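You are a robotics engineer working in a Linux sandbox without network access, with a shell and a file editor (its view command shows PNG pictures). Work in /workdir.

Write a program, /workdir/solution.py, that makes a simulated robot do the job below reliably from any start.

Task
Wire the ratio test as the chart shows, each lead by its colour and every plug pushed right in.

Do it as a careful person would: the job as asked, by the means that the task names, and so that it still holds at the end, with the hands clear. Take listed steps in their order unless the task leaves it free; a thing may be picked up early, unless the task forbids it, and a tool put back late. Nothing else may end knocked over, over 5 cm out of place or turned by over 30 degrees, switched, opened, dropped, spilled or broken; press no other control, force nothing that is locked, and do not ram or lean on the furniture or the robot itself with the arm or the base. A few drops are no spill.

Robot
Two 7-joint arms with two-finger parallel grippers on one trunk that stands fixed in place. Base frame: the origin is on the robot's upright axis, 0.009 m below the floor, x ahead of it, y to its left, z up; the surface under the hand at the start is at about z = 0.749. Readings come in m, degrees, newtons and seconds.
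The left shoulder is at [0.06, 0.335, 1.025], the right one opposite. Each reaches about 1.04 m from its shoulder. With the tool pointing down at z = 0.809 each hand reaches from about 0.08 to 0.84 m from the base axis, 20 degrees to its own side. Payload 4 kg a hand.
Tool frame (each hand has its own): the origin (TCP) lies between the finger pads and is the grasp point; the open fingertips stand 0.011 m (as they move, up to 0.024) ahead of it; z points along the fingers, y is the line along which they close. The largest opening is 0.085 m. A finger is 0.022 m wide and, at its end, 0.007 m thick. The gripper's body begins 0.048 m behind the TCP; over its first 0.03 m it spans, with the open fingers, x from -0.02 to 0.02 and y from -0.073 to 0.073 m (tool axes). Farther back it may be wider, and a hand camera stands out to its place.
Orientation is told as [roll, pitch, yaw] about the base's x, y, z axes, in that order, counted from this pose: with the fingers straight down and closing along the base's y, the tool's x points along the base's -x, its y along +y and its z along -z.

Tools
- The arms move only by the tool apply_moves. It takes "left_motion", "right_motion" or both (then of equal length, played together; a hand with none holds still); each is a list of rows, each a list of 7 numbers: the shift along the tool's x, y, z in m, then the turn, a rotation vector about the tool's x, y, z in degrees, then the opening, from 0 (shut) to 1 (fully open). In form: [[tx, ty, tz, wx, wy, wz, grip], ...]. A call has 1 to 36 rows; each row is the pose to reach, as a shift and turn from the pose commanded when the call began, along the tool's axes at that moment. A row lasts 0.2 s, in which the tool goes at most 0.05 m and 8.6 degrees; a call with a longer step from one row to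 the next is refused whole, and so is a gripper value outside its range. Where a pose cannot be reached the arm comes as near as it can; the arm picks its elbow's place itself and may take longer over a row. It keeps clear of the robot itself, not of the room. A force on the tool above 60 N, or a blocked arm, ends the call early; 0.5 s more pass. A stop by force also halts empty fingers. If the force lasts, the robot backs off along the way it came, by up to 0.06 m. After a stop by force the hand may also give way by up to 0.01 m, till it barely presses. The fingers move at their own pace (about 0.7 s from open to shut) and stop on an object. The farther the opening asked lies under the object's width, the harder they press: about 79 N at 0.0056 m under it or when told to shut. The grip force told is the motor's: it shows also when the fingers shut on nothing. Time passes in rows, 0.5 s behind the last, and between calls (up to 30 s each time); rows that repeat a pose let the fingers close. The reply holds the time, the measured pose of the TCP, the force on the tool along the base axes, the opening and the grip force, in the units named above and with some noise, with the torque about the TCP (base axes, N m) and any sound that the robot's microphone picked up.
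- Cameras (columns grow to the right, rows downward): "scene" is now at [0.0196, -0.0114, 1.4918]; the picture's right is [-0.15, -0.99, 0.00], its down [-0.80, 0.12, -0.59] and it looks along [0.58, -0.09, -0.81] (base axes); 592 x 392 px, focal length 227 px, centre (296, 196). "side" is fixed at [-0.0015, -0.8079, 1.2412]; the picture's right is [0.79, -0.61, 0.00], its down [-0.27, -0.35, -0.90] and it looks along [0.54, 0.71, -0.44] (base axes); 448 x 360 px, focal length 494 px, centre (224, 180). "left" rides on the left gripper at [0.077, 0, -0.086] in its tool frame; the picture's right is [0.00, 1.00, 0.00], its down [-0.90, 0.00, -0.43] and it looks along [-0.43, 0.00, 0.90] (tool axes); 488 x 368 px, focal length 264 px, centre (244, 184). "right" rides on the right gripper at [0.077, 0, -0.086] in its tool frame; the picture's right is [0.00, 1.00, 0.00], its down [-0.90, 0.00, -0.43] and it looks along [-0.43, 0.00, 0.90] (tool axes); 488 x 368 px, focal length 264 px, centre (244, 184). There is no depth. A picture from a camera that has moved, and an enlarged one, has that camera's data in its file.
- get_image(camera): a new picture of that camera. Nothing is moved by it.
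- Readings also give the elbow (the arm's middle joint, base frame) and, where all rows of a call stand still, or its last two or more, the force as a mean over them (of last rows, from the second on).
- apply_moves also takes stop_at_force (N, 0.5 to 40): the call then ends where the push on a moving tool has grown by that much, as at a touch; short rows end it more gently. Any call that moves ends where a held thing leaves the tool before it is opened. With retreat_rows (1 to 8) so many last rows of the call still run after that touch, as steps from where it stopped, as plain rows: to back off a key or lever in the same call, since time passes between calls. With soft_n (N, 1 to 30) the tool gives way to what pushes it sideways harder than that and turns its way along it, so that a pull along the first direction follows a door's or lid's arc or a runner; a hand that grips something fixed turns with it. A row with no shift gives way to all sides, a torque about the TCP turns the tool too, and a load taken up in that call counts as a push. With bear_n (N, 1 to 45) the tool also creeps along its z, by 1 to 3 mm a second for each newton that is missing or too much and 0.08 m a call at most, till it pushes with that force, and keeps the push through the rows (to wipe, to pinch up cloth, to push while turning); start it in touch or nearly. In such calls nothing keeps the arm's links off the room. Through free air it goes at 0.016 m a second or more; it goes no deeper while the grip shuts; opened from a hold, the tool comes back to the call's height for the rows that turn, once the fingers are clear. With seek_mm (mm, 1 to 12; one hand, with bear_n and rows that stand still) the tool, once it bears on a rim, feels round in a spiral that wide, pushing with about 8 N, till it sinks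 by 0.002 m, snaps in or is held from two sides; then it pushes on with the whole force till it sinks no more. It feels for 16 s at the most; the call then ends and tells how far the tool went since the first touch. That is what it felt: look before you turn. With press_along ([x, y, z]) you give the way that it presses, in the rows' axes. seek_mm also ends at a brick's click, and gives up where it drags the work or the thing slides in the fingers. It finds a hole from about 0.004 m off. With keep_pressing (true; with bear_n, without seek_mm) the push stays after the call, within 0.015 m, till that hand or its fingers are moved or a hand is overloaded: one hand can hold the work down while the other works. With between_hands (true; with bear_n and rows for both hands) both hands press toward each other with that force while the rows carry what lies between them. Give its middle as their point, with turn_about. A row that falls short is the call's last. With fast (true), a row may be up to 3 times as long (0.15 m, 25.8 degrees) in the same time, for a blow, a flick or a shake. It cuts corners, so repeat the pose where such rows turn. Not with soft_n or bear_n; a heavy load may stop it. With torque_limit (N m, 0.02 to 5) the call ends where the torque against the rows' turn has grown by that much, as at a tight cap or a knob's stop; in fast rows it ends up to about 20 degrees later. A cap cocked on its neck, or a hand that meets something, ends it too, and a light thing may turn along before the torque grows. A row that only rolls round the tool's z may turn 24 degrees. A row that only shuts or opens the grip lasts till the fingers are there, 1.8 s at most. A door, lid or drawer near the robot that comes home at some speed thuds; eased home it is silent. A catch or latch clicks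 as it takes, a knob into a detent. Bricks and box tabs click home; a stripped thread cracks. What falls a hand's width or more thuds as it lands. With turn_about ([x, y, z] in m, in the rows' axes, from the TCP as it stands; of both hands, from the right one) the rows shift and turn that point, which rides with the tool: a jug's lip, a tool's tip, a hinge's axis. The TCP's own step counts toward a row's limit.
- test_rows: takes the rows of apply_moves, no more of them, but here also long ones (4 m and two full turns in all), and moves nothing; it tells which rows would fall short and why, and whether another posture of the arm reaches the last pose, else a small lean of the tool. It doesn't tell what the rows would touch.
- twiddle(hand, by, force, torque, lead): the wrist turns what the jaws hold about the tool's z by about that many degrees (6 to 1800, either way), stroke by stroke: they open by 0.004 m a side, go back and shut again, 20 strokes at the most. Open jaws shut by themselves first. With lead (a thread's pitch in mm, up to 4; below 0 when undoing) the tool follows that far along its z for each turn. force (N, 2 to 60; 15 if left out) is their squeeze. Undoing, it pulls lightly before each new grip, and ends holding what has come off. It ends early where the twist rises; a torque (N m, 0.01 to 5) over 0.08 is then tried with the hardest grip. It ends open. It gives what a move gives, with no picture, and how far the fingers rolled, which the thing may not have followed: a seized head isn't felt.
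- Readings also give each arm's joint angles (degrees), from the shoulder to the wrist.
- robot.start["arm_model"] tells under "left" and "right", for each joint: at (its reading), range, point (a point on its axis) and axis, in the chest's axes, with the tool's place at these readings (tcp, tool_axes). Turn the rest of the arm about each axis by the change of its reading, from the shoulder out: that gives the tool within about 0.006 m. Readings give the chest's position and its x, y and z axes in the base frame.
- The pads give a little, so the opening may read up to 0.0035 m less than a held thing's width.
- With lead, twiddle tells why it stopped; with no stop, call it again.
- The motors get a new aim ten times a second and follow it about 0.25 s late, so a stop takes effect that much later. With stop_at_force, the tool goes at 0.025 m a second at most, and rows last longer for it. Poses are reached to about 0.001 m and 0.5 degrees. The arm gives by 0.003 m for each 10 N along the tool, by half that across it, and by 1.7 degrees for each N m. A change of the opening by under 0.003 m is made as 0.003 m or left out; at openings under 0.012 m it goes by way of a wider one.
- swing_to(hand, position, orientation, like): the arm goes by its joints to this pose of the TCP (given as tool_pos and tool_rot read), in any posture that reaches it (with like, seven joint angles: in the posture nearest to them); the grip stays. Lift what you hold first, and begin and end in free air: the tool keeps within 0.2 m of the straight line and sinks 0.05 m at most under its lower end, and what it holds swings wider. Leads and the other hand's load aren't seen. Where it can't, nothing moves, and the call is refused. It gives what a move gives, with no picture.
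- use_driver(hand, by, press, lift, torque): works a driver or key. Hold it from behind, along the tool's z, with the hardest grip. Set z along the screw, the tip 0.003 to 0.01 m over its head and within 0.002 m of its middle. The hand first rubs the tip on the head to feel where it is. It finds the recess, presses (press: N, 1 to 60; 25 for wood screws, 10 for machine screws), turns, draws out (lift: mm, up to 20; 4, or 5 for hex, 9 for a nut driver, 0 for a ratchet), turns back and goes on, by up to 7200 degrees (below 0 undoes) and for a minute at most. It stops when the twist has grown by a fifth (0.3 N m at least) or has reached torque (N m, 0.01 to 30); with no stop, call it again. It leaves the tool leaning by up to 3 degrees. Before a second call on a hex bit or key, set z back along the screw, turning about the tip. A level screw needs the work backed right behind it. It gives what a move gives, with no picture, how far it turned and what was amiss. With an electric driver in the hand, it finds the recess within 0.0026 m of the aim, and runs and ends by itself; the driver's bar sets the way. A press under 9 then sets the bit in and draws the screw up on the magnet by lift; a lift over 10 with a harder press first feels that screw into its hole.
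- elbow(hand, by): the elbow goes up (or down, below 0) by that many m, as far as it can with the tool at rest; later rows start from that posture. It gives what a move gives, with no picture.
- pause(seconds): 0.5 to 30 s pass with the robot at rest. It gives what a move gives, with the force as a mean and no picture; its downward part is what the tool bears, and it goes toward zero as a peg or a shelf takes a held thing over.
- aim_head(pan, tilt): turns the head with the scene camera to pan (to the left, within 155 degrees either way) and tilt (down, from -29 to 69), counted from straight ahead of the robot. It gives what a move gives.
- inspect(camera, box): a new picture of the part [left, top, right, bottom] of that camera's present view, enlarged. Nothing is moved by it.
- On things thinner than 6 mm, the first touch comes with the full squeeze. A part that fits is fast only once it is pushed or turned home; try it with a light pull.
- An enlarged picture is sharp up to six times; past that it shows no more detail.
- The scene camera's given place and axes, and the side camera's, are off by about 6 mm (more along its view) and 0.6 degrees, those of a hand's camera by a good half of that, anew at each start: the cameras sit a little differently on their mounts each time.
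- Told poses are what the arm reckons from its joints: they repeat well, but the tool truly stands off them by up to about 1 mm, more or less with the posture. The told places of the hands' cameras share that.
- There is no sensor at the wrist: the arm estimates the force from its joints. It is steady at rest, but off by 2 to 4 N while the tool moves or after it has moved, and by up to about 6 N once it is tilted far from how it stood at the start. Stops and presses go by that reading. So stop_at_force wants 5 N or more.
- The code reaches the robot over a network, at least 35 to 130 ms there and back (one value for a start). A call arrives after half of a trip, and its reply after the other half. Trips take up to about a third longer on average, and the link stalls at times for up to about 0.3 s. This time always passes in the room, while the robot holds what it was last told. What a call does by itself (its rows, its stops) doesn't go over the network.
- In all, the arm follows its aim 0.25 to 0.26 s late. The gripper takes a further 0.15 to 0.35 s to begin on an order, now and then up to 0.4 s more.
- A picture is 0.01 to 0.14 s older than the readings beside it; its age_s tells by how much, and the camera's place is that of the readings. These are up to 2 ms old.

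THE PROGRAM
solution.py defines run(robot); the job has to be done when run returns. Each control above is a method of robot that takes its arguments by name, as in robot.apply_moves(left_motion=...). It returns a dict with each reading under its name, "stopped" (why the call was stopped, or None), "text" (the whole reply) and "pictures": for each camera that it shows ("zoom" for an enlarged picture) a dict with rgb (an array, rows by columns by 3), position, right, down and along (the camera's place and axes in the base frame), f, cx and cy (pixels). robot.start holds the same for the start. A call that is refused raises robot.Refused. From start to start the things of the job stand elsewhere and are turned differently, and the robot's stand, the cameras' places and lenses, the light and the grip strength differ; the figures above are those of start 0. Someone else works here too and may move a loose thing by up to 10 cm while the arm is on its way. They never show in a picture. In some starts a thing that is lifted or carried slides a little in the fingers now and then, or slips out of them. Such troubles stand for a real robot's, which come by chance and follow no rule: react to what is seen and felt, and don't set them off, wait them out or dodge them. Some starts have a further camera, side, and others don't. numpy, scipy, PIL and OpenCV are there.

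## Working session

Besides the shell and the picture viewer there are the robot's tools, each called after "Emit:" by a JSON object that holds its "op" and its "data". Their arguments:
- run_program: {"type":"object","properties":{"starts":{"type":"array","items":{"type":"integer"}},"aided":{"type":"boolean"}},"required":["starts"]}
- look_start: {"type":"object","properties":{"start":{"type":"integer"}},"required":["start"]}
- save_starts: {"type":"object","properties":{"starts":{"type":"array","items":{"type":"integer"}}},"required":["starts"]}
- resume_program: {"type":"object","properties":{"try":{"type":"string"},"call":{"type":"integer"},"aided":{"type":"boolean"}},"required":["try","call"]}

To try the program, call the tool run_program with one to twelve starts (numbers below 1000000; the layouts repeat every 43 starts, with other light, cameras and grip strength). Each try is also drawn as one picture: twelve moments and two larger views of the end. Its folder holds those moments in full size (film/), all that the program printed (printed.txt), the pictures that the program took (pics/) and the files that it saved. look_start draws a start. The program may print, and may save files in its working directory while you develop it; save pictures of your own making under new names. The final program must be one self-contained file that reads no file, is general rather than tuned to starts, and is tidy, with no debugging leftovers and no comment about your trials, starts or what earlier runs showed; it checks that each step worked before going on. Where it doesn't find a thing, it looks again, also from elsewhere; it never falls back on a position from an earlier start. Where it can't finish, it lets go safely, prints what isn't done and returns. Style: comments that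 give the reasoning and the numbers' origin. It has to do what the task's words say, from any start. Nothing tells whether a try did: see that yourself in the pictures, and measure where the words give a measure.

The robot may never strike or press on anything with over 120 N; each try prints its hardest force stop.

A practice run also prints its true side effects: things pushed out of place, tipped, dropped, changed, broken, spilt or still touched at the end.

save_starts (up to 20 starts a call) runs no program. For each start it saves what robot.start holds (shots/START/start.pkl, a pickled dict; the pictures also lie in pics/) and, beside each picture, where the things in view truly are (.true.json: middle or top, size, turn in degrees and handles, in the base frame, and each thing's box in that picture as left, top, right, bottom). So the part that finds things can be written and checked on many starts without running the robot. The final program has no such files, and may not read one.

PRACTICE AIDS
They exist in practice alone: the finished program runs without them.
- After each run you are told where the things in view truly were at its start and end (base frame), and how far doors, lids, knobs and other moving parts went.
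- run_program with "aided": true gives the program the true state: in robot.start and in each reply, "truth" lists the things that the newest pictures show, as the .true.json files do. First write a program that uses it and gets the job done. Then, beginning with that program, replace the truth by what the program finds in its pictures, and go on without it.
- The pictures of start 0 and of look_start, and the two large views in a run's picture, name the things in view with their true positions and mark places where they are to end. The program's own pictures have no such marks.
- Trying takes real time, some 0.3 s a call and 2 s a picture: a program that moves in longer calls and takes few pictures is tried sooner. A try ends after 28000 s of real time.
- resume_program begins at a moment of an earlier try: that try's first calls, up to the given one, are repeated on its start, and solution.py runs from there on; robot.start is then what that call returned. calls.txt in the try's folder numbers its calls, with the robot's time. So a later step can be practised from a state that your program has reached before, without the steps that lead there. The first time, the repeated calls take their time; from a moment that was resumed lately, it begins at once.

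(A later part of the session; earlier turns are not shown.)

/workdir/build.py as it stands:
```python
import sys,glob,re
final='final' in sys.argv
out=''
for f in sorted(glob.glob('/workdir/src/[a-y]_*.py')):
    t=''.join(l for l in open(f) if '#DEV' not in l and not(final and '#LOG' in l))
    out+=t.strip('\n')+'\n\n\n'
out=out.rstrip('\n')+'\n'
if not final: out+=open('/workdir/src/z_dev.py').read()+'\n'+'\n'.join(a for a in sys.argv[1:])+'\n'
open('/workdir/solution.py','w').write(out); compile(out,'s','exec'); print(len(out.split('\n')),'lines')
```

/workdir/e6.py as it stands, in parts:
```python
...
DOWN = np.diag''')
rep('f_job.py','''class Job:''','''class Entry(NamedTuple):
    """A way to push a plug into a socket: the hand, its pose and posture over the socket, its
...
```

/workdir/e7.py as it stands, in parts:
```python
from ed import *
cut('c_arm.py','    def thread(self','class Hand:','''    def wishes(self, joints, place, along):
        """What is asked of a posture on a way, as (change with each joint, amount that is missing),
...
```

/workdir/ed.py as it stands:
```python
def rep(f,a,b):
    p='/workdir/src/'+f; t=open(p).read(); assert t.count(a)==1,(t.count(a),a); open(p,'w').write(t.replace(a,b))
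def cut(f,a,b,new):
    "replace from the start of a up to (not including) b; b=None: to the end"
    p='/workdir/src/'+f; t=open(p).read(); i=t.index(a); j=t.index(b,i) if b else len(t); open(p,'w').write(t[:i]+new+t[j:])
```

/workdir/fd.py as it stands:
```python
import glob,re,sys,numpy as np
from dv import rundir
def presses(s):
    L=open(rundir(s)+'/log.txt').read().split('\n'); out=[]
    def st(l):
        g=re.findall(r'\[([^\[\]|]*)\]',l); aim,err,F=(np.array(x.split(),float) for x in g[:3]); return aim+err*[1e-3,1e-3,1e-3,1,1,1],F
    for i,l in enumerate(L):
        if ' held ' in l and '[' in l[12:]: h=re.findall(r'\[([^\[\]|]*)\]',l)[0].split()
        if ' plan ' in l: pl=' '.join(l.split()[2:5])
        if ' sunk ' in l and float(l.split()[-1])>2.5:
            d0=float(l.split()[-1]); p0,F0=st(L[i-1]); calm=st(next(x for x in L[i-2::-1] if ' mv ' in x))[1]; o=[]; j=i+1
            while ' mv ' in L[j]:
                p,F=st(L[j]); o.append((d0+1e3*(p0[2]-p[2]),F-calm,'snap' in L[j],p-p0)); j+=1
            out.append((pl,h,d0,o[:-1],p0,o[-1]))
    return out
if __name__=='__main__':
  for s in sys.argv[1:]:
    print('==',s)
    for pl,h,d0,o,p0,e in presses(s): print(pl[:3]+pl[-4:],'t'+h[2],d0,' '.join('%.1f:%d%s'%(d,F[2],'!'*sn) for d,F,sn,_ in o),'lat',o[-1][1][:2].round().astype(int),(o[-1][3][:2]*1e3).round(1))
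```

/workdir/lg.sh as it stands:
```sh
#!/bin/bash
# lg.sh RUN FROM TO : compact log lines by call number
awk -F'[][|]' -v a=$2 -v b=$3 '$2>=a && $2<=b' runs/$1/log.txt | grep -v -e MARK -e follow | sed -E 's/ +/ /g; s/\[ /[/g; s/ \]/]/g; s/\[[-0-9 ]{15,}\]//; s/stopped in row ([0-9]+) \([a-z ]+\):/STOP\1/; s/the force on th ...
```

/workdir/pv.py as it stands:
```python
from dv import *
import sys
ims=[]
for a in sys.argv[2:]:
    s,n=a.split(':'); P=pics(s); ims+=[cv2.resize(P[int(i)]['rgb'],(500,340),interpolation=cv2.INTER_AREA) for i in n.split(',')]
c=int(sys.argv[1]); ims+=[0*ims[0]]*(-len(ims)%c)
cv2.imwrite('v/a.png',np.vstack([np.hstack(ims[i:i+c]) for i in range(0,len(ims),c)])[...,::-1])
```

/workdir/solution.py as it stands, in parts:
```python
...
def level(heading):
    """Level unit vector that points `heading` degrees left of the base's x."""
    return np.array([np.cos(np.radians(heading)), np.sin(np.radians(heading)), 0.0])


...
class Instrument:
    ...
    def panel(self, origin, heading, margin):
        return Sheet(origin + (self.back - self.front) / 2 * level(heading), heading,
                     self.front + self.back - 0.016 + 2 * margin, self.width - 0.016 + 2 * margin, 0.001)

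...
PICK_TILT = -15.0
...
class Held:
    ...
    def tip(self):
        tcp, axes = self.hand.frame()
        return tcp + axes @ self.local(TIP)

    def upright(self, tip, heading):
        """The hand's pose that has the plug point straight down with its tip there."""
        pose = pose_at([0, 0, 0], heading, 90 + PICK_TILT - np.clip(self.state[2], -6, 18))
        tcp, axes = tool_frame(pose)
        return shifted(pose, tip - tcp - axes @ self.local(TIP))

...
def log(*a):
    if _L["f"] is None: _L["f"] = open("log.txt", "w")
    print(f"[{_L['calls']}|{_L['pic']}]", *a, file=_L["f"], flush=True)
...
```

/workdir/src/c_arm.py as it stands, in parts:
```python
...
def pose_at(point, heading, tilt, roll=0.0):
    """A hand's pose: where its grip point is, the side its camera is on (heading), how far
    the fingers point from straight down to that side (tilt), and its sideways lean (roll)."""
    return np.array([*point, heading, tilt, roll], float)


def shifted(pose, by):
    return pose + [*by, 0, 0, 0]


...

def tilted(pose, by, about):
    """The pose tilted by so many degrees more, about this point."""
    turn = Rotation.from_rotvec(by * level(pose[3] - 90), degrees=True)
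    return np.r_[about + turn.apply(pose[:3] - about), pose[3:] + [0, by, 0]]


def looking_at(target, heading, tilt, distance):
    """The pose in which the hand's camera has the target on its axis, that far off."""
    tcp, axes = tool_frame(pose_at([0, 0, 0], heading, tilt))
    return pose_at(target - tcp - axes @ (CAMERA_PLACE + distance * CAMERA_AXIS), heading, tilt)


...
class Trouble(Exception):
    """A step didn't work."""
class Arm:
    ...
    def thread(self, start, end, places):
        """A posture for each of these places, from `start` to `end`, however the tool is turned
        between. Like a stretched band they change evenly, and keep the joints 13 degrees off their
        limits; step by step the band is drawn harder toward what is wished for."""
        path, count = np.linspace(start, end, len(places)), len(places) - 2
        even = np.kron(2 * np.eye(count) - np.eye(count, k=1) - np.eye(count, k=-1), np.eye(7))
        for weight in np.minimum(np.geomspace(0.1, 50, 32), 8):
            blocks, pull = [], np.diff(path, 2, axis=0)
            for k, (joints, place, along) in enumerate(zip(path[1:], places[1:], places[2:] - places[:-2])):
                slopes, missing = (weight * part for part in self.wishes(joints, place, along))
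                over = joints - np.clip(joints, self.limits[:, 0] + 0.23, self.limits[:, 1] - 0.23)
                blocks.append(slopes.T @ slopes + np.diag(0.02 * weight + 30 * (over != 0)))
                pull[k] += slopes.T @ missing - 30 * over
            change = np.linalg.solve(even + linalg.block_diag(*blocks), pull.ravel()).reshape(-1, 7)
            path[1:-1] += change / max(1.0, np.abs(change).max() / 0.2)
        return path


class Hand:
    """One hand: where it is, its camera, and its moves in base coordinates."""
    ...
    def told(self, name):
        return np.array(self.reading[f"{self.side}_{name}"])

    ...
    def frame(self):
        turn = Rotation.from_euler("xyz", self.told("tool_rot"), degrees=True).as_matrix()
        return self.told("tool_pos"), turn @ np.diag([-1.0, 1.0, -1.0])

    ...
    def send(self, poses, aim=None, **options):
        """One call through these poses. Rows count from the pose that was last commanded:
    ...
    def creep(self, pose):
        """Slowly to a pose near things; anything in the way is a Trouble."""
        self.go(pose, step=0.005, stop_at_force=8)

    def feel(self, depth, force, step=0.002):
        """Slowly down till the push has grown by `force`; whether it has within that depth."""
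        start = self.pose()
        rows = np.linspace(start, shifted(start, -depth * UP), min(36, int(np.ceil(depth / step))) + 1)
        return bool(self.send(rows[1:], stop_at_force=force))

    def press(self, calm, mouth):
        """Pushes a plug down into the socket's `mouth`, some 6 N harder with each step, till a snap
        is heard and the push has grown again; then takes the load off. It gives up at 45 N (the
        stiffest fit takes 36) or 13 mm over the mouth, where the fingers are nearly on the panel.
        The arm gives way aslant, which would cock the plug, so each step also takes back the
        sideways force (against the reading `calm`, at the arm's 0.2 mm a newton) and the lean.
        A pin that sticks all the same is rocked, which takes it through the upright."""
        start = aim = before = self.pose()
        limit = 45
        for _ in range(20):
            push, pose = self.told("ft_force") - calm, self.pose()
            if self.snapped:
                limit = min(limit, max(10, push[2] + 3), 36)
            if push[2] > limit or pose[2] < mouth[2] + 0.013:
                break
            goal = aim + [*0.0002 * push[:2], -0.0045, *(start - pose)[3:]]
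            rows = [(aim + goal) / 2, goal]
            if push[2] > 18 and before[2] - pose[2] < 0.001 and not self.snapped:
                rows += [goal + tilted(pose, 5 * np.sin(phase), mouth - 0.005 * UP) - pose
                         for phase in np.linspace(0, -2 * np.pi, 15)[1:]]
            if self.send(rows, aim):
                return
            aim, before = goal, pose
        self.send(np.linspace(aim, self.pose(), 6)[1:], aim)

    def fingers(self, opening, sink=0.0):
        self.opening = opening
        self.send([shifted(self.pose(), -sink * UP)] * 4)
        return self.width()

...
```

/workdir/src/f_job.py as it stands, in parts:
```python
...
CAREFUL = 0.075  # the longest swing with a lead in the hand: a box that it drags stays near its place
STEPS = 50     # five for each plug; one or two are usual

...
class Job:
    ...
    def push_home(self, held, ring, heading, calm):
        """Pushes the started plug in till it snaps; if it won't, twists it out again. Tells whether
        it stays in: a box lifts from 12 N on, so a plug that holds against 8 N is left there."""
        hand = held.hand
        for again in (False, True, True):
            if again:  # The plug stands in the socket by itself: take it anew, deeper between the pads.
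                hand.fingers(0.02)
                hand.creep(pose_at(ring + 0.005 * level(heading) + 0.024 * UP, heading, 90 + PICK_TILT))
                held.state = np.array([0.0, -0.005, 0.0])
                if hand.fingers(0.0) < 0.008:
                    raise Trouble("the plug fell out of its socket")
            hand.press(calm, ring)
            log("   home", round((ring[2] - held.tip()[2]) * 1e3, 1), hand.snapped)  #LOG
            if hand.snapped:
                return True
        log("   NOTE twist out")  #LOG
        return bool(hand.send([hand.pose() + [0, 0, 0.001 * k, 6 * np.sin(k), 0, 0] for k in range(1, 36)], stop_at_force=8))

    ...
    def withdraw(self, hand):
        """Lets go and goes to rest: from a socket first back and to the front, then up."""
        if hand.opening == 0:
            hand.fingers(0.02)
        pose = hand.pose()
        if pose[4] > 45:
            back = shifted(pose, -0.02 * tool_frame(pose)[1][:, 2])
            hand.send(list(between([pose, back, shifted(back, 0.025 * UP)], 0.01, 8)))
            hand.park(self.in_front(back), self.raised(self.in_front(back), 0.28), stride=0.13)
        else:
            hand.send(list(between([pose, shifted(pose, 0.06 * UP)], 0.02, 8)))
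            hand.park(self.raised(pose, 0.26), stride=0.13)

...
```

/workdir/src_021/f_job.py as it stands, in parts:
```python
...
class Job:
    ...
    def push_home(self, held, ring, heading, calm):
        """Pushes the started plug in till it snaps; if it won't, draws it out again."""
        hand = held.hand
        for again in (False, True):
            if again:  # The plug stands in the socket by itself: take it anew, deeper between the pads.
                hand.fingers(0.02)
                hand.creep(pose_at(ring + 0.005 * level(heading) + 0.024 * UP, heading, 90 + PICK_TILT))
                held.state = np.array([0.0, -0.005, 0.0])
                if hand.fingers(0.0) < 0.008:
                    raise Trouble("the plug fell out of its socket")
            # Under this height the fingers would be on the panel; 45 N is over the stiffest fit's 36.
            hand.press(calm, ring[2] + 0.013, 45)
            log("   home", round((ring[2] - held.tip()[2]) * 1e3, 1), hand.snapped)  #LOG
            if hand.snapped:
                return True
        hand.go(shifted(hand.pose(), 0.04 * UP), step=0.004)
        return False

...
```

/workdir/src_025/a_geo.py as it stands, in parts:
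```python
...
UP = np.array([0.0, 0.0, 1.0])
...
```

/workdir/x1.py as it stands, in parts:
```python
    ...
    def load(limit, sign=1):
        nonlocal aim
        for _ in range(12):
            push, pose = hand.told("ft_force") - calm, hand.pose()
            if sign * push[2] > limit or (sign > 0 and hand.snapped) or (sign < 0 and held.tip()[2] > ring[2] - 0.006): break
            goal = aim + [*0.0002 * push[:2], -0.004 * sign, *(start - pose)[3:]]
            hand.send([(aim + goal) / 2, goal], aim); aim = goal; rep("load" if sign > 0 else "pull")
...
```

```bash
cd /workdir && cat > e8.py <<'EOF'
from ed import *
rep('c_arm.py','self.limits[:, 0] + 0.23, self.limits[:, 1] - 0.23','self.limits[:, 0] + 0.15, self.limits[:, 1] - 0.15')
rep('c_arm.py','joints 13 degrees off','joints 9 degrees off')
rep('f_job.py','shifted(back, 0.025 * UP)','shifted(back, 0.04 * UP)')
EOF
python3 e8.py; python3 t19.py 0.04 & python3 fd.py 14 16 9 20 | cut -c1-150 | awk 'NF>13 || /==/'; wait
```

```text
== 14
whi 5 l t-2.2 6.0 6.4:7 9.6:9 10.5:15 12.0:21 14.7:22! 15.9:29 lat [-1  0] [0.5 0.5]
whi 6 l t-2.5 9.4 9.1:7 9.7:14 12.1:18 14.7:19! 15.3:26 lat [-2  1] [ 0.9 -0.2]
yel 4 l t-2. 5.4 6.3:7 10.0:10 11.1:17 13.2:21 15.5:25! 16.3:32 lat [-4 -1] [ 0.7 -0.6]
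yel 8 r t-4. 4.8 4.9:7 7.8:9 8.3:15 7.9:23 16.2:13! 16.0:22 lat [ 1 -2] [ 2.2 -0.5]
blu 9 r t-2.7 4.4 5.3:6 8.5:9 9.9:14 9.9:21 15.1:19 14.7:27 19.4:27! 19.0:34 lat [-4 -1] [2.8 0.3]
red0 Hl t-3. 5.7 6.3:8 9.8:9 10.3:15 11.6:23 16.6:20! 17.1:29 lat [1 0] [1.2 0.3]
red 2 l t-2.4 9.4 10.5:9 10.9:18 16.7:12! 16.2:22 lat [ 2 -1] [1.5 0.8]
bla3 Hl t-1.8 5.3 5.4:10 8.8:8 10.6:16 10.5:24 16.6:19! 16.1:30 lat [-2  0] [1.  0.4]
== 16
red 2 r t-2.2 4.4 3.9:6 6.3:8 9.1:11 9.7:15 10.1:20 12.3:19 11.9:24 16.6:23! 16.1:30 lat [-3 -2] [ 2.2 -0.1]
red 0 r t-2.8 4.1 4.5:5 5.2:10 9.9:10 9.5:13 10.5:16 10.6:21 12.5:20 12.1:24 15.2:24 14.8:30 lat [-3 -3] [1.5 1.1]
blu 7 l t-2.8 4.5 5.0:6 5.3:10 9.8:10 9.8:15 10.7:18 11.7:19 12.3:24 15.8:23! 16.7:28 lat [0 2] [ 2.2 -1.3]
blu 9 r t-1.6 5.0 5.3:8 8.3:9 10.2:14 11.1:20 11.9:25 15.7:24! 16.2:31 lat [-1 -1] [ 1.5 -0.3]
yel 4 l t-3. 5.5 5.3:5 8.8:8 9.5:14 10.0:20 11.9:21 12.5:26 16.3:25! 16.7:32 lat [-3  1] [2.8 0.2]
yel 8 r t-3.7 4.4 3.9:8 7.0:12 8.8:17 9.4:26 13.8:18 14.4:27 16.4:29! 16.9:36 lat [-1  0] [ 2.1 -1.1]
whi 5 l t-3.1 5.1 4.9:4 6.2:7 9.5:9 9.8:15 10.9:20 13.3:19 13.8:27 16.3:29! 16.8:34 lat [-3  1] [ 2.5 -0.2]
whi 6 r t-0.3 5.5 5.8:4 10.6:8 10.6:13 11.6:19 14.0:20 14.6:27 17.1:30! 17.5:37 lat [-2 -2] [ 1.8 -1.9]
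bla1 Hr t-2.8 3.6 3.7:5 5.2:8 7.2:11 10.0:13 9.6:17 10.9:20 12.2:18 12.8:22 15.9:24! 16.4:29 lat [-3 -2] [2.6 3. ]
bla 3 l t10.4 4.4 3.6:6 7.4:8 8.4:12 9.4:17 9.2:22 14.9:21! 14.4:26 lat [-2  2] [ 1.7 -0.9]
== 9
red 2 r t-2.4 5.3 5.4:6 8.9:7 10.3:12 10.5:16 13.2:18 14.8:22! 15.7:27 lat [-3 -4] [0.2 0.7]
red 0 l t-0.4 5.4 6.0:6 9.5:7 10.0:14 9.5:20 16.2:13! 15.7:18 lat [-1  1] [ 2.  -0.3]
bla 3 r t-3.5 6.8 6.8:3 9.6:5 9.6:10 10.3:17 9.9:21 16.3:16! 15.8:22 lat [-2 -1] [ 1.7 -0. ]
bla 1 l t-1.3 9.5 9.1:8 10.0:13 9.5:19 15.1:14! 14.7:22 lat [-3  0] [ 1.7 -0.9]
whi 5 l t-3. 5.5 5.2:6 8.0:6 9.9:11 9.5:16 10.7:21 15.1:19! 15.5:25 lat [-2  1] [1.7 0.4]
whi 6 r t-2.5 4.5 3.9:6 7.3:8 9.0:12 10.4:18 11.3:18 11.8:26 15.3:25! 15.7:33 lat [-4 -1] [ 1.1 -0.6]
yel 4 l t-4.1 6.8 7.4:5 8.8:9 9.7:14 9.1:20 16.2:13! 15.6:20 lat [0 0] [ 1.7 -0.1]
yel 8 r t-8. 4.5 4.7:7 8.1:8 9.7:13 11.3:19 11.7:25 16.4:24! 16.0:33 lat [-3 -1] [-0.3  0.8]
blu 7 l t-2.3 5.4 5.4:5 7.8:5 9.7:9 9.7:14 10.8:17 12.0:19 15.3:21! 14.9:26 lat [-2  3] [-0.6 -0.7]
blu 9 r t-2. 4.8 4.5:7 8.9:8 9.6:14 10.6:20 14.3:19! 14.9:26 lat [-1  1] [ 1.1 -0.6]
== 20
whi 5 l t-2.1 10.8 11.3:11 11.8:19 15.4:17! 15.8:24 lat [-1  1] [ 1.6 -0.4]
blu 7 l t-2.5 10.3 11.6:10 15.9:9! 15.5:14 lat [-2  3] [ 0.4 -0.1]
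blu 9 r t4.6 10.3 12.7:10 14.9:14! 14.6:23 lat [-2  2] [ 0.2 -0.5]
yel8 Hr t-3.8 8.7 9.2:6 11.2:13 10.9:19 16.8:16! 16.4:25 lat [-1 -2] [ 1.4 -0.7]
yel 4 l t-3.1 10.2 11.2:14 10.9:21 16.6:15! 16.2:23 lat [2 1] [3.  0.9]
red0 Hl t-2.9 6.2 6.8:6 9.8:9 11.7:14 11.7:21 17.0:18! 16.5:25 lat [0 0] [0.8 0.2]
red 2 r t17.2 8.2 9.0:5 13.5:7 13.4:10 14.5:15 15.2:19 16.2:24 19.8:22! 20.4:26 lat [-6 -4] [-1.2 -0.6]
bla3 Hl t-4.7 9.8 10.5:7 11.4:15 12.3:22 16.2:18! 16.7:27 lat [ 0 -1] [2.  0.6]
bla 1 r t-2.7 10.0 11.4:9 12.7:10 12.5:17 13.1:20 16.5:18! 17.0:24 lat [-2 -2] [1.9 2.2]
       n step j4 dev dip -gap -mast -j2 lean t
carry [   8   28  137   13    2  -31 -210   -8   75    1] [   9   31  137   37    4  -27 -186   -4   75    1] [  12   35  137   67   12  -24 -175   -1   75    1]
hoist [  22   21  137   10    4  -35 -198   34   75    2] [  25   27  137   14    7  -33 -180   39   78    2] [  29   32  138   48   18  -24 -175   52   82    2]
park [   8   31  137   20    2  -18 -207   11   75    1] [   9   34  138   37    5  -16 -184   13   75    1] [  10   35  140   68    6  -12 -168   14   75    1]
come [   4   30  120   17    1  -79 -338   -5   15    1] [   5   34  129   20    3  -43 -219    1   19    1] [   6   35  137   27    8  -11 -160   16   46    1]
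```

```bash
cd /workdir && ls runs/025_start21 | grep -v "^d[0-9]" | head; ls runs/025_start21/pics | tail -3; ls runs/025_start21/film | tail -4; python3 fd.py 21 | cut -c1-150; python3 -c "
import json;d=json.load(open('shots/0/pics/000_scene.true.json'));print(str(d)[:500])"
```

```text
calls.txt
film
film.png
log.txt
pics
pics.pkl
printed.txt
solution.py
709_zoom.png
710_zoom.json
710_zoom.png
08_590s.png
09_694s.png
10_812s.png
11_936s.png
== 21
whi 6 r t-1.7 9.8 10.1:7 11.3:11 13.0:15 15.5:18! 15.1:24 lat [-4 -3] [-0.8  0. ]
whi 5 l t-2. 9.5 10.7:11 12.1:16 14.3:19 16.3:24! 15.9:30 lat [-4  1] [0.  0.4]
red 2 r t-2.5 6.7 6.7:3 9.8:4 10.3:9 11.3:14 11.8:18 16.9:15! 16.4:20 lat [-2 -2] [1.2 0.2]
red 0 l t-4.5 10.0 11.4:11 12.4:20 16.1:16! 16.5:25 lat [-1  0] [1.2 0.2]
bla 3 r t-2. 7.5 7.9:4 10.5:7 11.0:11 12.1:15 12.7:19 16.8:19! 16.4:25 lat [-4 -3] [0.9 0.3]
bla 1 r t-1.2 5.3 6.2:7 10.0:8 10.7:11 11.4:14 12.4:17 12.2:23 17.4:17! 16.8:23 lat [-2 -4] [2.1 0.6]
blu 7 l t-1.7 4.8 4.9:5 7.7:7 10.0:11 10.2:14 11.3:18 14.5:17 15.1:24! 15.9:25 16.4:31 lat [-4  4] [ 1.1 -0.1]
blu 9 r t-2.3 9.3 9.1:6 10.7:12 11.2:17 12.3:22 16.0:20! 16.4:27 lat [ 0 -1] [2.4 0.3]
yel 4 r t-3.2 7.6 7.2:6 8.9:9 10.6:12 10.3:19 16.2:15! 15.5:21 lat [ 0 -1] [2.2 1.9]
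yel 8 l t-4.2 4.6 5.1:5 5.6:10 9.2:9 9.2:12 9.6:18 12.0:15 12.7:20 14.8:23 16.6:26! 16.3:32 lat [-4  4] [ 3.  -2.2]
{'time_s': 0.0, 'things': [{'name': 'red lead', 'centre': [0.457, -0.194, 0.752], 'corners': [[0.407, -0.387, 0.755], [0.527, -0.01, 0.755], [0.527, -0.01, 0.755], [0.407, -0.387, 0.755]], 'top_z': 0.755, 'box': [277, 202, 380, 216]}, {'name': 'red plug', 'centre': [0.541, 0.013, 0.755], 'size': [0.012, 0.012, 0.056], 'yaw': -31.0, 'tilt': 90, 'foot_top_z': [0.748, 0.761], 'box': [264, 197, 277, 203]}, {'name': 'red plug', 'centre': [0.398, -0.412, 0.755], 'size': [0.012, 0.012, 0.056], 'yaw': -
```

```bash
cd /workdir && grep -e snap -e " home" -e " plan" runs/025_start16/log.txt | head -7 | sed -E 's/ +/ /g; s/mv.*F/F/' | cut -c1-200; n=$(grep -n " home" runs/025_start16/log.txt | sed -n 2p | cut -d: -f1); sed -n "$((n-3)),$((n))p" runs/025_start16/log.txt | sed -E 's/ +/ /g' | cut -c1-250; cat runs/025*/log.txt | grep " mv " | sed -E 's/.*\] +//; s/ [0-9.]+$//' | grep -v "^stopped" | grep "[a-z]" | sed -E 's/[0-9.]+/N/g' | sort | uniq -c
```

```text
[80|25] plan red 2 r 1.0 [ 0.46 -0.3 ] [124. -15. 0.] 19
[122|28] F [ 2.1 -0.1 22.3] 0.0111 [ 60 65 14 108 -33 -64 -6] snap 160.8
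[124|28] home 16.5 True
[139|32] plan red 0 r -21.8 [0.45 0.09] [ 2. -15. 0.] 37
[181|35] F [-4.2 2.2 3.8] 0.0111 [ 62 68 20 91 -14 -53 -12] stopped in row 16 (right hand): the arm was blocked; the commanded pose is now the measure snap 249.0
[181|35] home 17.4 True
[198|39] plan blue 7 l 1.0 [0.42 0.21] [268. -15. 0.] -28
[179|35] mv r 16 [ 0.638 0.254 0.809 38.423 75.298 -0.225] err [ 5.8 2.8 29.8 -0.4 3.3 0.2] F [-2.4 -1.5 23.3] 0.0111 [ 61 68 19 91 -14 -52 -12] 243.7
[180|35] mv r 2 [ 0.638 0.254 0.805 38.43 74.699 -0.286] err [ 5.8 3.1 34.2 -0.5 3.8 0.3] F [-4.9 -3.7 29.1] 0.0111 [ 62 68 20 91 -14 -52 -13] 244.7
[181|35] mv r 16 [ 0.638 0.254 0.8 38.538 74.199 -0.367] err [ 6.5 3.9 36.2 -0.6 4.7 0.2] F [-4.2 2.2 3.8] 0.0111 [ 62 68 20 91 -14 -53 -12] stopped in row 16 (right hand): the arm was blocked; the commanded pose is now the measure snap 249.0
[181|35] home 17.4 True
     78 snap
```

```bash
cd /workdir && cat > e9.py <<'EOF'
from ed import *
cut('c_arm.py','    def press(self, calm, mouth):','    def fingers(self','''    def press(self, calm, mouth):
        """Pushes a plug down into the socket's `mouth`, some 6 N harder with each step, till a snap
        is heard and the push is over 28 N; then takes the load off. It gives up at 45 N (the
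        stiffest fit takes 36) or 13 mm over the mouth, where the fingers are nearly on the panel.
        The arm gives way aslant, which would cock the plug, so each step also takes back the
        sideways force (against the reading `calm`, at the arm's 0.2 mm a newton) and the lean."""
        start = aim = before = self.pose()
        limit = 45
        for _ in range(20):
            push, pose = self.told("ft_force") - calm, self.pose()
            if self.snapped:
                limit = min(limit, max(28, push[2] + 2), 36)
            if push[2] > limit or pose[2] < mouth[2] + 0.013:
                break
            goal = aim + [*0.0002 * push[:2], -0.0045, *(start - pose)[3:]]
            rows = [(aim + goal) / 2, goal]
            if push[2] > 18 and before[2] - pose[2] < 0.001 and not self.snapped:
                rows += [goal + rocked - pose for rocked in rocking(pose, mouth)]
            if self.send(rows, aim):
                return
            aim, before = goal, pose
        self.send(np.linspace(aim, self.pose(), 6)[1:], aim)

    def bear(self, mouth):
        """The robot's own push of 42 N on the plug. A stretched arm gives so much that rows
        count as blocked from about 30 N on."""
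        self.send(3 * rocking(self.pose(), mouth), bear_n=42, press_along=(-UP @ self.frame()[1]).tolist())

''')
cut('c_arm.py','def tilted(','def looking_at(','''def rocking(pose, mouth):
    """Poses that rock a plug to and fro about its pin in the socket's `mouth`. A pin that is
    cocked by a few degrees jams; rocked by 5 degrees, it passes through the upright."""
    pivot, angles = mouth - 0.005 * UP, -5 * np.sin(np.linspace(0, 2 * np.pi, 13)[1:])
    turns = Rotation.from_rotvec(angles[:, None] * level(pose[3] - 90), degrees=True)
    return [np.r_[pivot + arm, pose[3:] + [0, angle, 0]] for arm, angle in zip(turns.apply(pose[:3] - pivot), angles)]


''')
cut('f_job.py','        for again in (False, True, True):','        log("   NOTE twist out")','''        for again in (False, True):
            if again:  # The plug stands in the socket by itself: take it anew, deeper between the pads.
                hand.fingers(0.02)
                hand.creep(pose_at(ring + 0.005 * level(heading) + 0.024 * UP, heading, 90 + PICK_TILT))
                held.state = np.array([0.0, -0.005, 0.0])
                if hand.fingers(0.0) < 0.008:
                    raise Trouble("the plug fell out of its socket")
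            hand.press(calm, ring)
            if again and not hand.snapped:
                hand.bear(ring)
            log("   home", round((ring[2] - held.tip()[2]) * 1e3, 1), hand.snapped)  #LOG
            if hand.snapped:
                return True
''')
EOF
python3 e9.py; python3 rs.py 025_start16:0; sed -i 's/^STEPS = 50/STEPS = 4/' solution.py; cat >> solution.py <<'EOF'
def _press(self, calm, mouth):
    self.feel(0.012, 12)
Hand.press = _press
EOF
```

```text
1853 lines
/workdir/runs/025_start16 call 72 99.8 {}
```

Emit:
{"op": "resume_program", "data": {"try": "025_start16", "call": 72}}

```text
start 16: the program ran to its end; ended at 776 s after 433 calls; force stops 0; side effects: none; picture: runs/026_start16/film.png
truly, at the start (base frame, m): red lead middle [0.429, -0.113, 0.751]; red plug middle [0.435, 0.085, 0.754], turned -164.0 degrees; red plug middle [0.461, -0.31, 0.754], turned 35.0 degrees; black lead middle [0.368, 0.043, 0.75]; black plug middle [0.352, 0.233, 0.754], turned 31.0 degrees; black plug middle [0.373, -0.166, 0.754], turned -25.0 degrees; yellow lead middle [0.508, -0.006, 0.751]; yellow plug middle [0.529, 0.238, 0.754], turned -5.0 degrees; yellow plug middle [0.487, -0.251, 0.754], turned 175.0 degrees; blue lead middle [0.39, 0.025, 0.75]; blue plug middle [0.424, 0.214, 0.754], turned 178.0 degrees; blue plug middle [0.454, -0.171, 0.754], turned 16.0 degrees; white lead middle [0.49, 0.014, 0.751]; white plug middle [0.489, 0.211, 0.754], turned -179.0 degrees; white plug middle [0.548, -0.167, 0.753], turned 15.0 degrees; transformer under test middle [0.634, -0.306, 0.796], turned -99.0 degrees
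truly, at the end (base frame, m): red lead middle [0.446, -0.131, 0.76]; red plug middle [0.455, 0.079, 0.753], turned -1.0 degrees; red plug middle [0.454, -0.319, 0.755], turned -113.0 degrees; black lead middle [0.368, 0.043, 0.75]; black plug middle [0.352, 0.233, 0.754], turned 31.0 degrees; black plug middle [0.373, -0.166, 0.754], turned -25.0 degrees; yellow lead middle [0.531, -0.004, 0.75]; yellow plug middle [0.526, 0.239, 0.754], turned 3.0 degrees; yellow plug middle [0.481, -0.239, 0.754], turned -15.0 degrees; blue lead middle [0.39, 0.026, 0.75]; blue plug middle [0.426, 0.216, 0.754], turned 175.0 degrees; blue plug middle [0.454, -0.172, 0.754], turned 17.0 degrees; white lead middle [0.459, 0.133, 0.761]; white plug middle [0.467, 0.246, 0.753], turned -135.0 degrees; white plug middle [0.55, 0.143, 0.755], turned 24.0 degrees; rating plate middle [0.599, 0.718, 0.766], turned -89.0 degrees
Stopped: too many steps went wrong. Not plugged in: red in STANDARD S1, red in COMPARATOR NK, black in STANDARD S2, black in COMPARATOR NL, yellow in COMPARATOR XK, yellow in UNDER TEST S1, blue in BURDEN IN, blue in UNDER TEST S2, white in COMPARATOR XL, white in BURDEN OUT.
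```

```bash
cd /workdir && n=$(grep -n " sunk" runs/026_start16/log.txt | head -1 | cut -d: -f1); c=$(sed -n ${n}p runs/026_start16/log.txt | cut -d'|' -f1 | tr -d '['); ./lg.sh 026_start16 $c $((c+9)) 200;  grep -e " home" -e "NOTE [a-z]* [a-z]* " runs/026_start16/log.txt | cut -d' ' -f2- | tr -s ' ' | cut -c1-80 | tr '\n' ';' | cut -c1-700
```

```text
bash: 8
8
8
8
8
8
8
8
8
8
9
10
11
12
13
14
15
16
17
17
18
18
19
20
21
22
23
24
25
26
27
28
29
30
31
32
32
32
32
32
33
34
34
35
36
37
37
37
37
37
37
38
39
40
41
42
42
42
42
42
43
44
44
45
46
47
47
47
47
47
47
48
49
50
51
52
52
52
52
52
53
54
54
55
56
57
57
57
57
57
57
58
59
60
61
62
62
62
62
62
63
64
64
65
66
67
67
67
67
67
67
68
69
70
71
72
72
72
72
72
73
74
74
75
76
77
77
77
77
77
77
78
79
80
81
82
82
82
82
82
83
84
84
85
86
87
87
87
87
87
87
88
89
90
91
92
93
94
95
96
97
98
99
99
100
101
102
103
104
105
106
107
108
109
113
113
113
113
113
113
113
113
113
113
114
115
116
117
118
119
120
121
122
122
123
123
124
125
126
127
128
129
130
131
132
133
134
135
136
137
137
137
137
137
138
139
139
140
141
142
142
142
142
142
142
143
144
145
146
147
147
147
147
147
148
149
149
150
151
152
152
152
152
152
152
153
154
155
156
157
157
157
157
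157
158
159
159
160
161
162
162
162
162
162
162
163
164
165
166
167
167
167
167
167
168
169
169
170
171
172
172
172
172
172
172
173
174
175
176
177
177
177
177
177
178
179
179
180
181
182
182
182
182
182
182
183
184
185
186
187
187
187
187
187
188
189
189
190
191
192
192
192
192
192
192
193
194
195
196
197
198
199
200
201
202
203
204
204
205
206
207
208
209
210
211
212
213
214
218
218
218
218
218
218
218
218
218
218
219
220
221
222
223
224
225
226
227
227
228
228
229
229
230
231
232
233
234
235
236
237
238
239
240
241
242
243
244
245
246
247
248
249
250
251
252
253
254
254
254
254
254
255
256
256
257
258
259
259
259
259
259
259
260
261
262
263
264
264
264
264
264
265
266
266
267
268
269
269
269
269
269
269
270
271
272
273
274
274
274
274
274
275
276
276
277
278
279
279
279
279
279
279
280
281
282
283
284
284
284
284
284
285
286
286
287
288
289
289
289
289
289
289
290
291
292
293
294
294
294
294
294
295
296
296
297
298
299
299
299
299
299
299
300
301
302
303
304
304
304
304
304
305
306
306
307
308
309
309
309
309
309
309
310
311
312
313
314
315
316
317
318
318
319
320
321
322
323
324
325
326
327
328
329
333
333
333
333
333
333
333
333
333
333
334
335
336
337
338
339
340
341
342
342
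343
343
344
345
346
347
348
349
350
351
352
353
354
354
354
354
354
355
356
356
357
358
359
359
359
359
359
359
360
361
362
363
364
364
364
364
364
365
366
366
367
368
369
369
369
369
369
369
370
371
372
373
374
374
374
374
374
375
376
376
377
378
379
379
379
379
379
379
380
381
382
383
384
384
384
384
384
385
386
386
387
388
389
389
389
389
389
389
390
391
392
393
394
394
394
394
394
395
396
396
397
398
399
399
399
399
399
399
400
401
402
403
404
404
404
404
404
405
406
406
407
408
409
409
409
409
409
409
410
411
412
413
414
415
416
417
418
418
419
420
421
422
423
424
425
426
427
428
429
433
433
433
433: arithmetic syntax error in expression (error token is "8
8
8
8
8
8
8
8
8
9
10
11
12
13
14
15
16
17
17
18
18
19
20
21
22
23
24
25
26
27
28
29
30
31
32
32
32
32
32
33
34
34
35
36
37
37
37
37
37
37
38
39
40
41
42
42
42
42
42
43
44
44
45
46
47
47
47
47
47
47
48
49
50
51
52
52
52
52
52
53
54
54
55
56
57
57
57
57
57
57
58
59
60
61
62
62
62
62
62
63
64
64
65
66
67
67
67
67
67
67
68
69
70
71
72
72
72
72
72
73
74
74
75
76
77
77
77
77
77
77
78
79
80
81
82
82
82
82
82
83
84
84
85
86
87
87
87
87
87
87
88
89
90
91
92
93
94
95
96
97
98
99
99
100
101
102
103
104
105
106
107
108
109
113
113
113
113
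113
113
113
113
113
113
114
115
116
117
118
119
120
121
122
122
123
123
124
125
126
127
128
129
130
131
132
133
134
135
136
137
137
137
137
137
138
139
139
140
141
142
142
142
142
142
142
143
144
145
146
147
147
147
147
147
148
149
149
150
151
152
152
152
152
152
152
153
154
155
156
157
157
157
157
157
158
159
159
160
161
162
162
162
162
162
162
163
164
165
166
167
167
167
167
167
168
169
169
170
171
172
172
172
172
172
172
173
174
175
176
177
177
177
177
177
178
179
179
180
181
182
182
182
182
182
182
183
184
185
186
187
187
187
187
187
188
189
189
190
191
192
192
192
192
192
192
193
194
195
196
197
198
199
200
201
202
203
204
204
205
206
207
208
209
210
211
212
213
214
218
218
218
218
218
218
218
218
218
218
219
220
221
222
223
224
225
226
227
227
228
228
229
229
230
231
232
233
234
235
236
237
238
239
240
241
242
243
244
245
246
247
248
249
250
251
252
253
254
254
254
254
254
255
256
256
257
258
259
259
259
259
259
259
260
261
262
263
264
264
264
264
264
265
266
266
267
268
269
269
269
269
269
269
270
271
272
273
274
274
274
274
274
275
276
276
277
278
279
279
279
279
279
279
280
281
282
283
284
284
284
284
284
285
286
286
287
288
289
289
289
289
289
289
290
291
292
293
294
294
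294
294
294
295
296
296
297
298
299
299
299
299
299
299
300
301
302
303
304
304
304
304
304
305
306
306
307
308
309
309
309
309
309
309
310
311
312
313
314
315
316
317
318
318
319
320
321
322
323
324
325
326
327
328
329
333
333
333
333
333
333
333
333
333
333
334
335
336
337
338
339
340
341
342
342
343
343
344
345
346
347
348
349
350
351
352
353
354
354
354
354
354
355
356
356
357
358
359
359
359
359
359
359
360
361
362
363
364
364
364
364
364
365
366
366
367
368
369
369
369
369
369
369
370
371
372
373
374
374
374
374
374
375
376
376
377
378
379
379
379
379
379
379
380
381
382
383
384
384
384
384
384
385
386
386
387
388
389
389
389
389
389
389
390
391
392
393
394
394
394
394
394
395
396
396
397
398
399
399
399
399
399
399
400
401
402
403
404
404
404
404
404
405
406
406
407
408
409
409
409
409
409
409
410
411
412
413
414
415
416
417
418
418
419
420
421
422
423
424
425
426
427
428
429
433
433
433
433")
```

```bash
cd /workdir && python3 sm.py 026_start16:0:1 | cut -c1-200; grep -m4 follow runs/026_start16/log.txt;  grep -e mount -e " scale" runs/025_start16/log.txt | cut -c1-200; python3 pv.py 2 026_start16:9 025_start16:27
```

```text
== 026_start16 4
0 8|7 red 2 r 1.0 [0.46 -0.3] [124 -15 0.] 19 n[-0 0] 0 0.75 t0.0/12 h[-1,2,-2] -ring @1.2 h[0,3,-2] -ring sweep 0 h[0,3,-2] -ring @0.5 h[1,4,-2] -ring sweep 180 h[1,4,-3] -ring @-0.6 h[0,4,-3] -ring 
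[8|7]    follow (0, 1) 0.99 0.99 [0. 0. 0.] 0.0
[8|7]    follow (2, 3, 4, 5) 0.98 0.98 [0. 0. 0.] 0.0
[8|7]    follow (6, 7) 0.99 0.99 [0. 0. 0.] 0.0
[8|7]    follow (8, 9) 0.99 0.99 [0. 0. 0.] 0.0
[76|21]  mount scene [ 4.8 -1.7  7.3] [ 0.13  0.58 -0.03]
[76|21]  mount left [-2.   3.7 -1.6] [-0.    0.18 -0.24]
[76|21]  mount right [-2.3  1.1  1.1] [-0.23 -0.1  -0.08]
[76|21]  scale 0.9820623679819538 z 0.7489509421894196 [([0.6559, 0.242, 0.8228], 37.5), ([0.6328, 0.0357, 0.8135], -4.9), ([0.6221, -0.1533, 0.8135], -11.6), ([0.6104, -0.3023, 0.823], -8.8)] [4 4 6 
```

View /workdir/v/a.png

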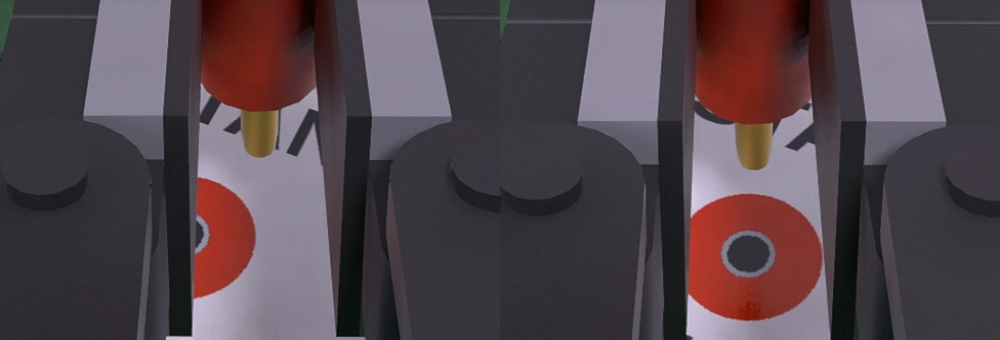

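```bash
cd /workdir && python3 build.py && wc -l src/*.py && cat src/a_geo.py
```

```text
1853 lines
   139 src/a_geo.py
   155 src/b_leads.py
   385 src/c_arm.py
   298 src/d_bench.py
   205 src/e_grip.py
   615 src/f_job.py
    53 src/z_dev.py
  1850 total
import itertools
from typing import NamedTuple

import cv2
import numpy as np
from scipy import linalg, ndimage, optimize
from scipy.spatial.transform import Rotation

UP = np.array([0.0, 0.0, 1.0])


def level(heading):
    """Level unit vector that points `heading` degrees left of the base's x."""
    return np.array([np.cos(np.radians(heading)), np.sin(np.radians(heading)), 0.0])


def heading_of(vector):
    return float(np.degrees(np.arctan2(vector[1], vector[0])))


def wrap(angle):
    return (angle + 180.0) % 360.0 - 180.0


def length(vector):
    return float(np.linalg.norm(vector))


def short(wanted, value):
    """By how much the value falls short of what is wanted."""
    return np.maximum(0.0, wanted - value)


class Picture:
    """A picture with its camera. `mount` is how the camera truly sits against its told
    place: a shift (m) and a rotation vector (rad) in the camera's own axes."""

    def __init__(self, data, mount):
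        self.data = data
        self.rgb, self.f = data["rgb"], data["f"]
        self.centre = np.array([data["cx"], data["cy"]]) - 0.5  # told from the pixel's corner
        told = np.column_stack([data["right"], data["down"], data["along"]])
        self.position = data["position"] + told @ mount[:3]
        self.axes = told @ cv2.Rodrigues(mount[3:])[0]

    def project(self, points):
        local = (np.asarray(points) - self.position) @ self.axes
        return self.centre + self.f * local[..., :2] / np.maximum(local[..., 2:], 1e-3)

    def ray(self, pixel):
        direction = self.axes @ np.r_[(np.asarray(pixel) - self.centre) / self.f, 1.0]
        return direction / length(direction)

    def on_level(self, pixel, z):
        ray = self.ray(pixel)
        return self.position + ray * (z - self.position[2]) / ray[2]


class Sheet:
    """A level grid on which pictures are redrawn true to scale, as if seen from above.
    Its rows run against `heading` and its columns to the right of it."""

    def __init__(self, middle, heading, depth, width, cell):
        self.middle, self.heading, self.cell = np.array(middle, float), heading, cell
        self.shape = (2 * round(depth / cell / 2) + 1, 2 * round(width / cell / 2) + 1)
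        self.half = (np.array(self.shape) - 1) / 2
        self.axes = np.array([level(heading + 180), level(heading - 90)])

    def point(self, cells):
        return self.middle + ((np.asarray(cells) - self.half) * self.cell) @ self.axes

    def cells(self, points):
        return (np.asarray(points) - self.middle) @ self.axes.T / self.cell + self.half

    def points(self):
        return self.point(np.moveaxis(np.indices(self.shape), 0, -1))

    def draw(self, picture, image=None):
        """The picture (or an image derived from it) on this sheet, and where it was seen."""
        image = np.float32(picture.rgb if image is None else image)
        pixels = np.float32(picture.project(self.points()))
        seen = np.all((pixels >= 0) & (pixels <= np.array(image.shape[1::-1]) - 1), axis=-1)
        drawn = cv2.remap(image, pixels, None, cv2.INTER_LINEAR, borderMode=cv2.BORDER_REPLICATE)
        return drawn, seen

    def sample(self, image, points, outside=0.0):
        where = np.moveaxis(self.cells(points), -1, 0)
        return ndimage.map_coordinates(image, where, order=1, cval=outside, output=np.float32)


def peaks(score, floor, apart):
    """Cells of the local maxima over `floor`, strongest first."""
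    window = np.ones((2 * int(apart) + 1,) * 2, np.uint8)
    found = np.argwhere((score >= cv2.dilate(score, window)) & (score > floor))
    return sorted(found, key=lambda cell: -score[tuple(cell)])


def ring_means(image, cell, inner, outer, sectors):
    """For every cell, the image's mean in each sector of a ring round it."""
    reach = int(outer / cell + 1)
    y, x = np.mgrid[-reach:reach + 1, -reach:reach + 1]
    radius = np.hypot(x, y)
    ring = np.clip(radius - inner / cell + 0.5, 0, 1) * np.clip(outer / cell - radius + 0.5, 0, 1)
    sector = (np.arctan2(y, x) / (2 * np.pi) * sectors).round() % sectors
    kernels = [ring * (sector == k) for k in range(sectors)]
    return np.array([cv2.filter2D(image, -1, np.float32(k / k.sum())) for k in kernels])


DISC = 0.00825


def disc_centre(picture, near):
    """Middle of the socket disc that lies within 1.5 mm of `near`, from a circle fitted
    to its rim; parts of the rim that something hides fall out of the fit."""
    spokes = np.array([level(angle) for angle in range(0, 360, 6)])
    radii = DISC + np.linspace(-0.0025, 0.0025, 51)
    pixels = picture.project(near + spokes[:, None] * radii[:, None])
    green = ndimage.map_coordinates(np.float32(picture.rgb[..., 1]), pixels[..., ::-1].T, order=1).T
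    rise = ndimage.gaussian_filter1d(green, 3, order=1, mode="nearest")
    rim = spokes[:, :2] * radii[rise.argmax(axis=1), None]
    fit = optimize.least_squares(lambda c: np.linalg.norm(rim - c[:2], axis=1) - c[2],
                                 [0, 0, DISC], loss="cauchy", f_scale=0.0002, x_scale=0.001, gtol=1e-12)
    return near + [*fit.x[:2], 0], fit.x[2]


def find_discs(picture, sheet):
    """Socket discs on the sheet as (place, is red). Both kinds are dark in the green
    channel and have white panel all round."""
    drawn, seen = sheet.draw(picture)
    green = np.log(drawn[..., 1] + 15)
    inside = ring_means(green, sheet.cell, 0.004, 0.007, 8).max(axis=0)
    outside = ring_means(green, sheet.cell, 0.0095, 0.0115, 8).min(axis=0)
    redness = np.log(drawn[..., 0] + 15) - green
    red = (ring_means(redness, sheet.cell, 0.004, 0.007, 1)
           - ring_means(redness, sheet.cell, 0.0095, 0.0115, 1))[0]
    seen = ndimage.minimum_filter(seen, int(0.024 / sheet.cell))
    score = (outside - inside) * seen
    return [(sheet.point(cell), red[tuple(cell)] > 0.4)
            for cell in peaks(score, 0.55, 0.008 / sheet.cell)]
```

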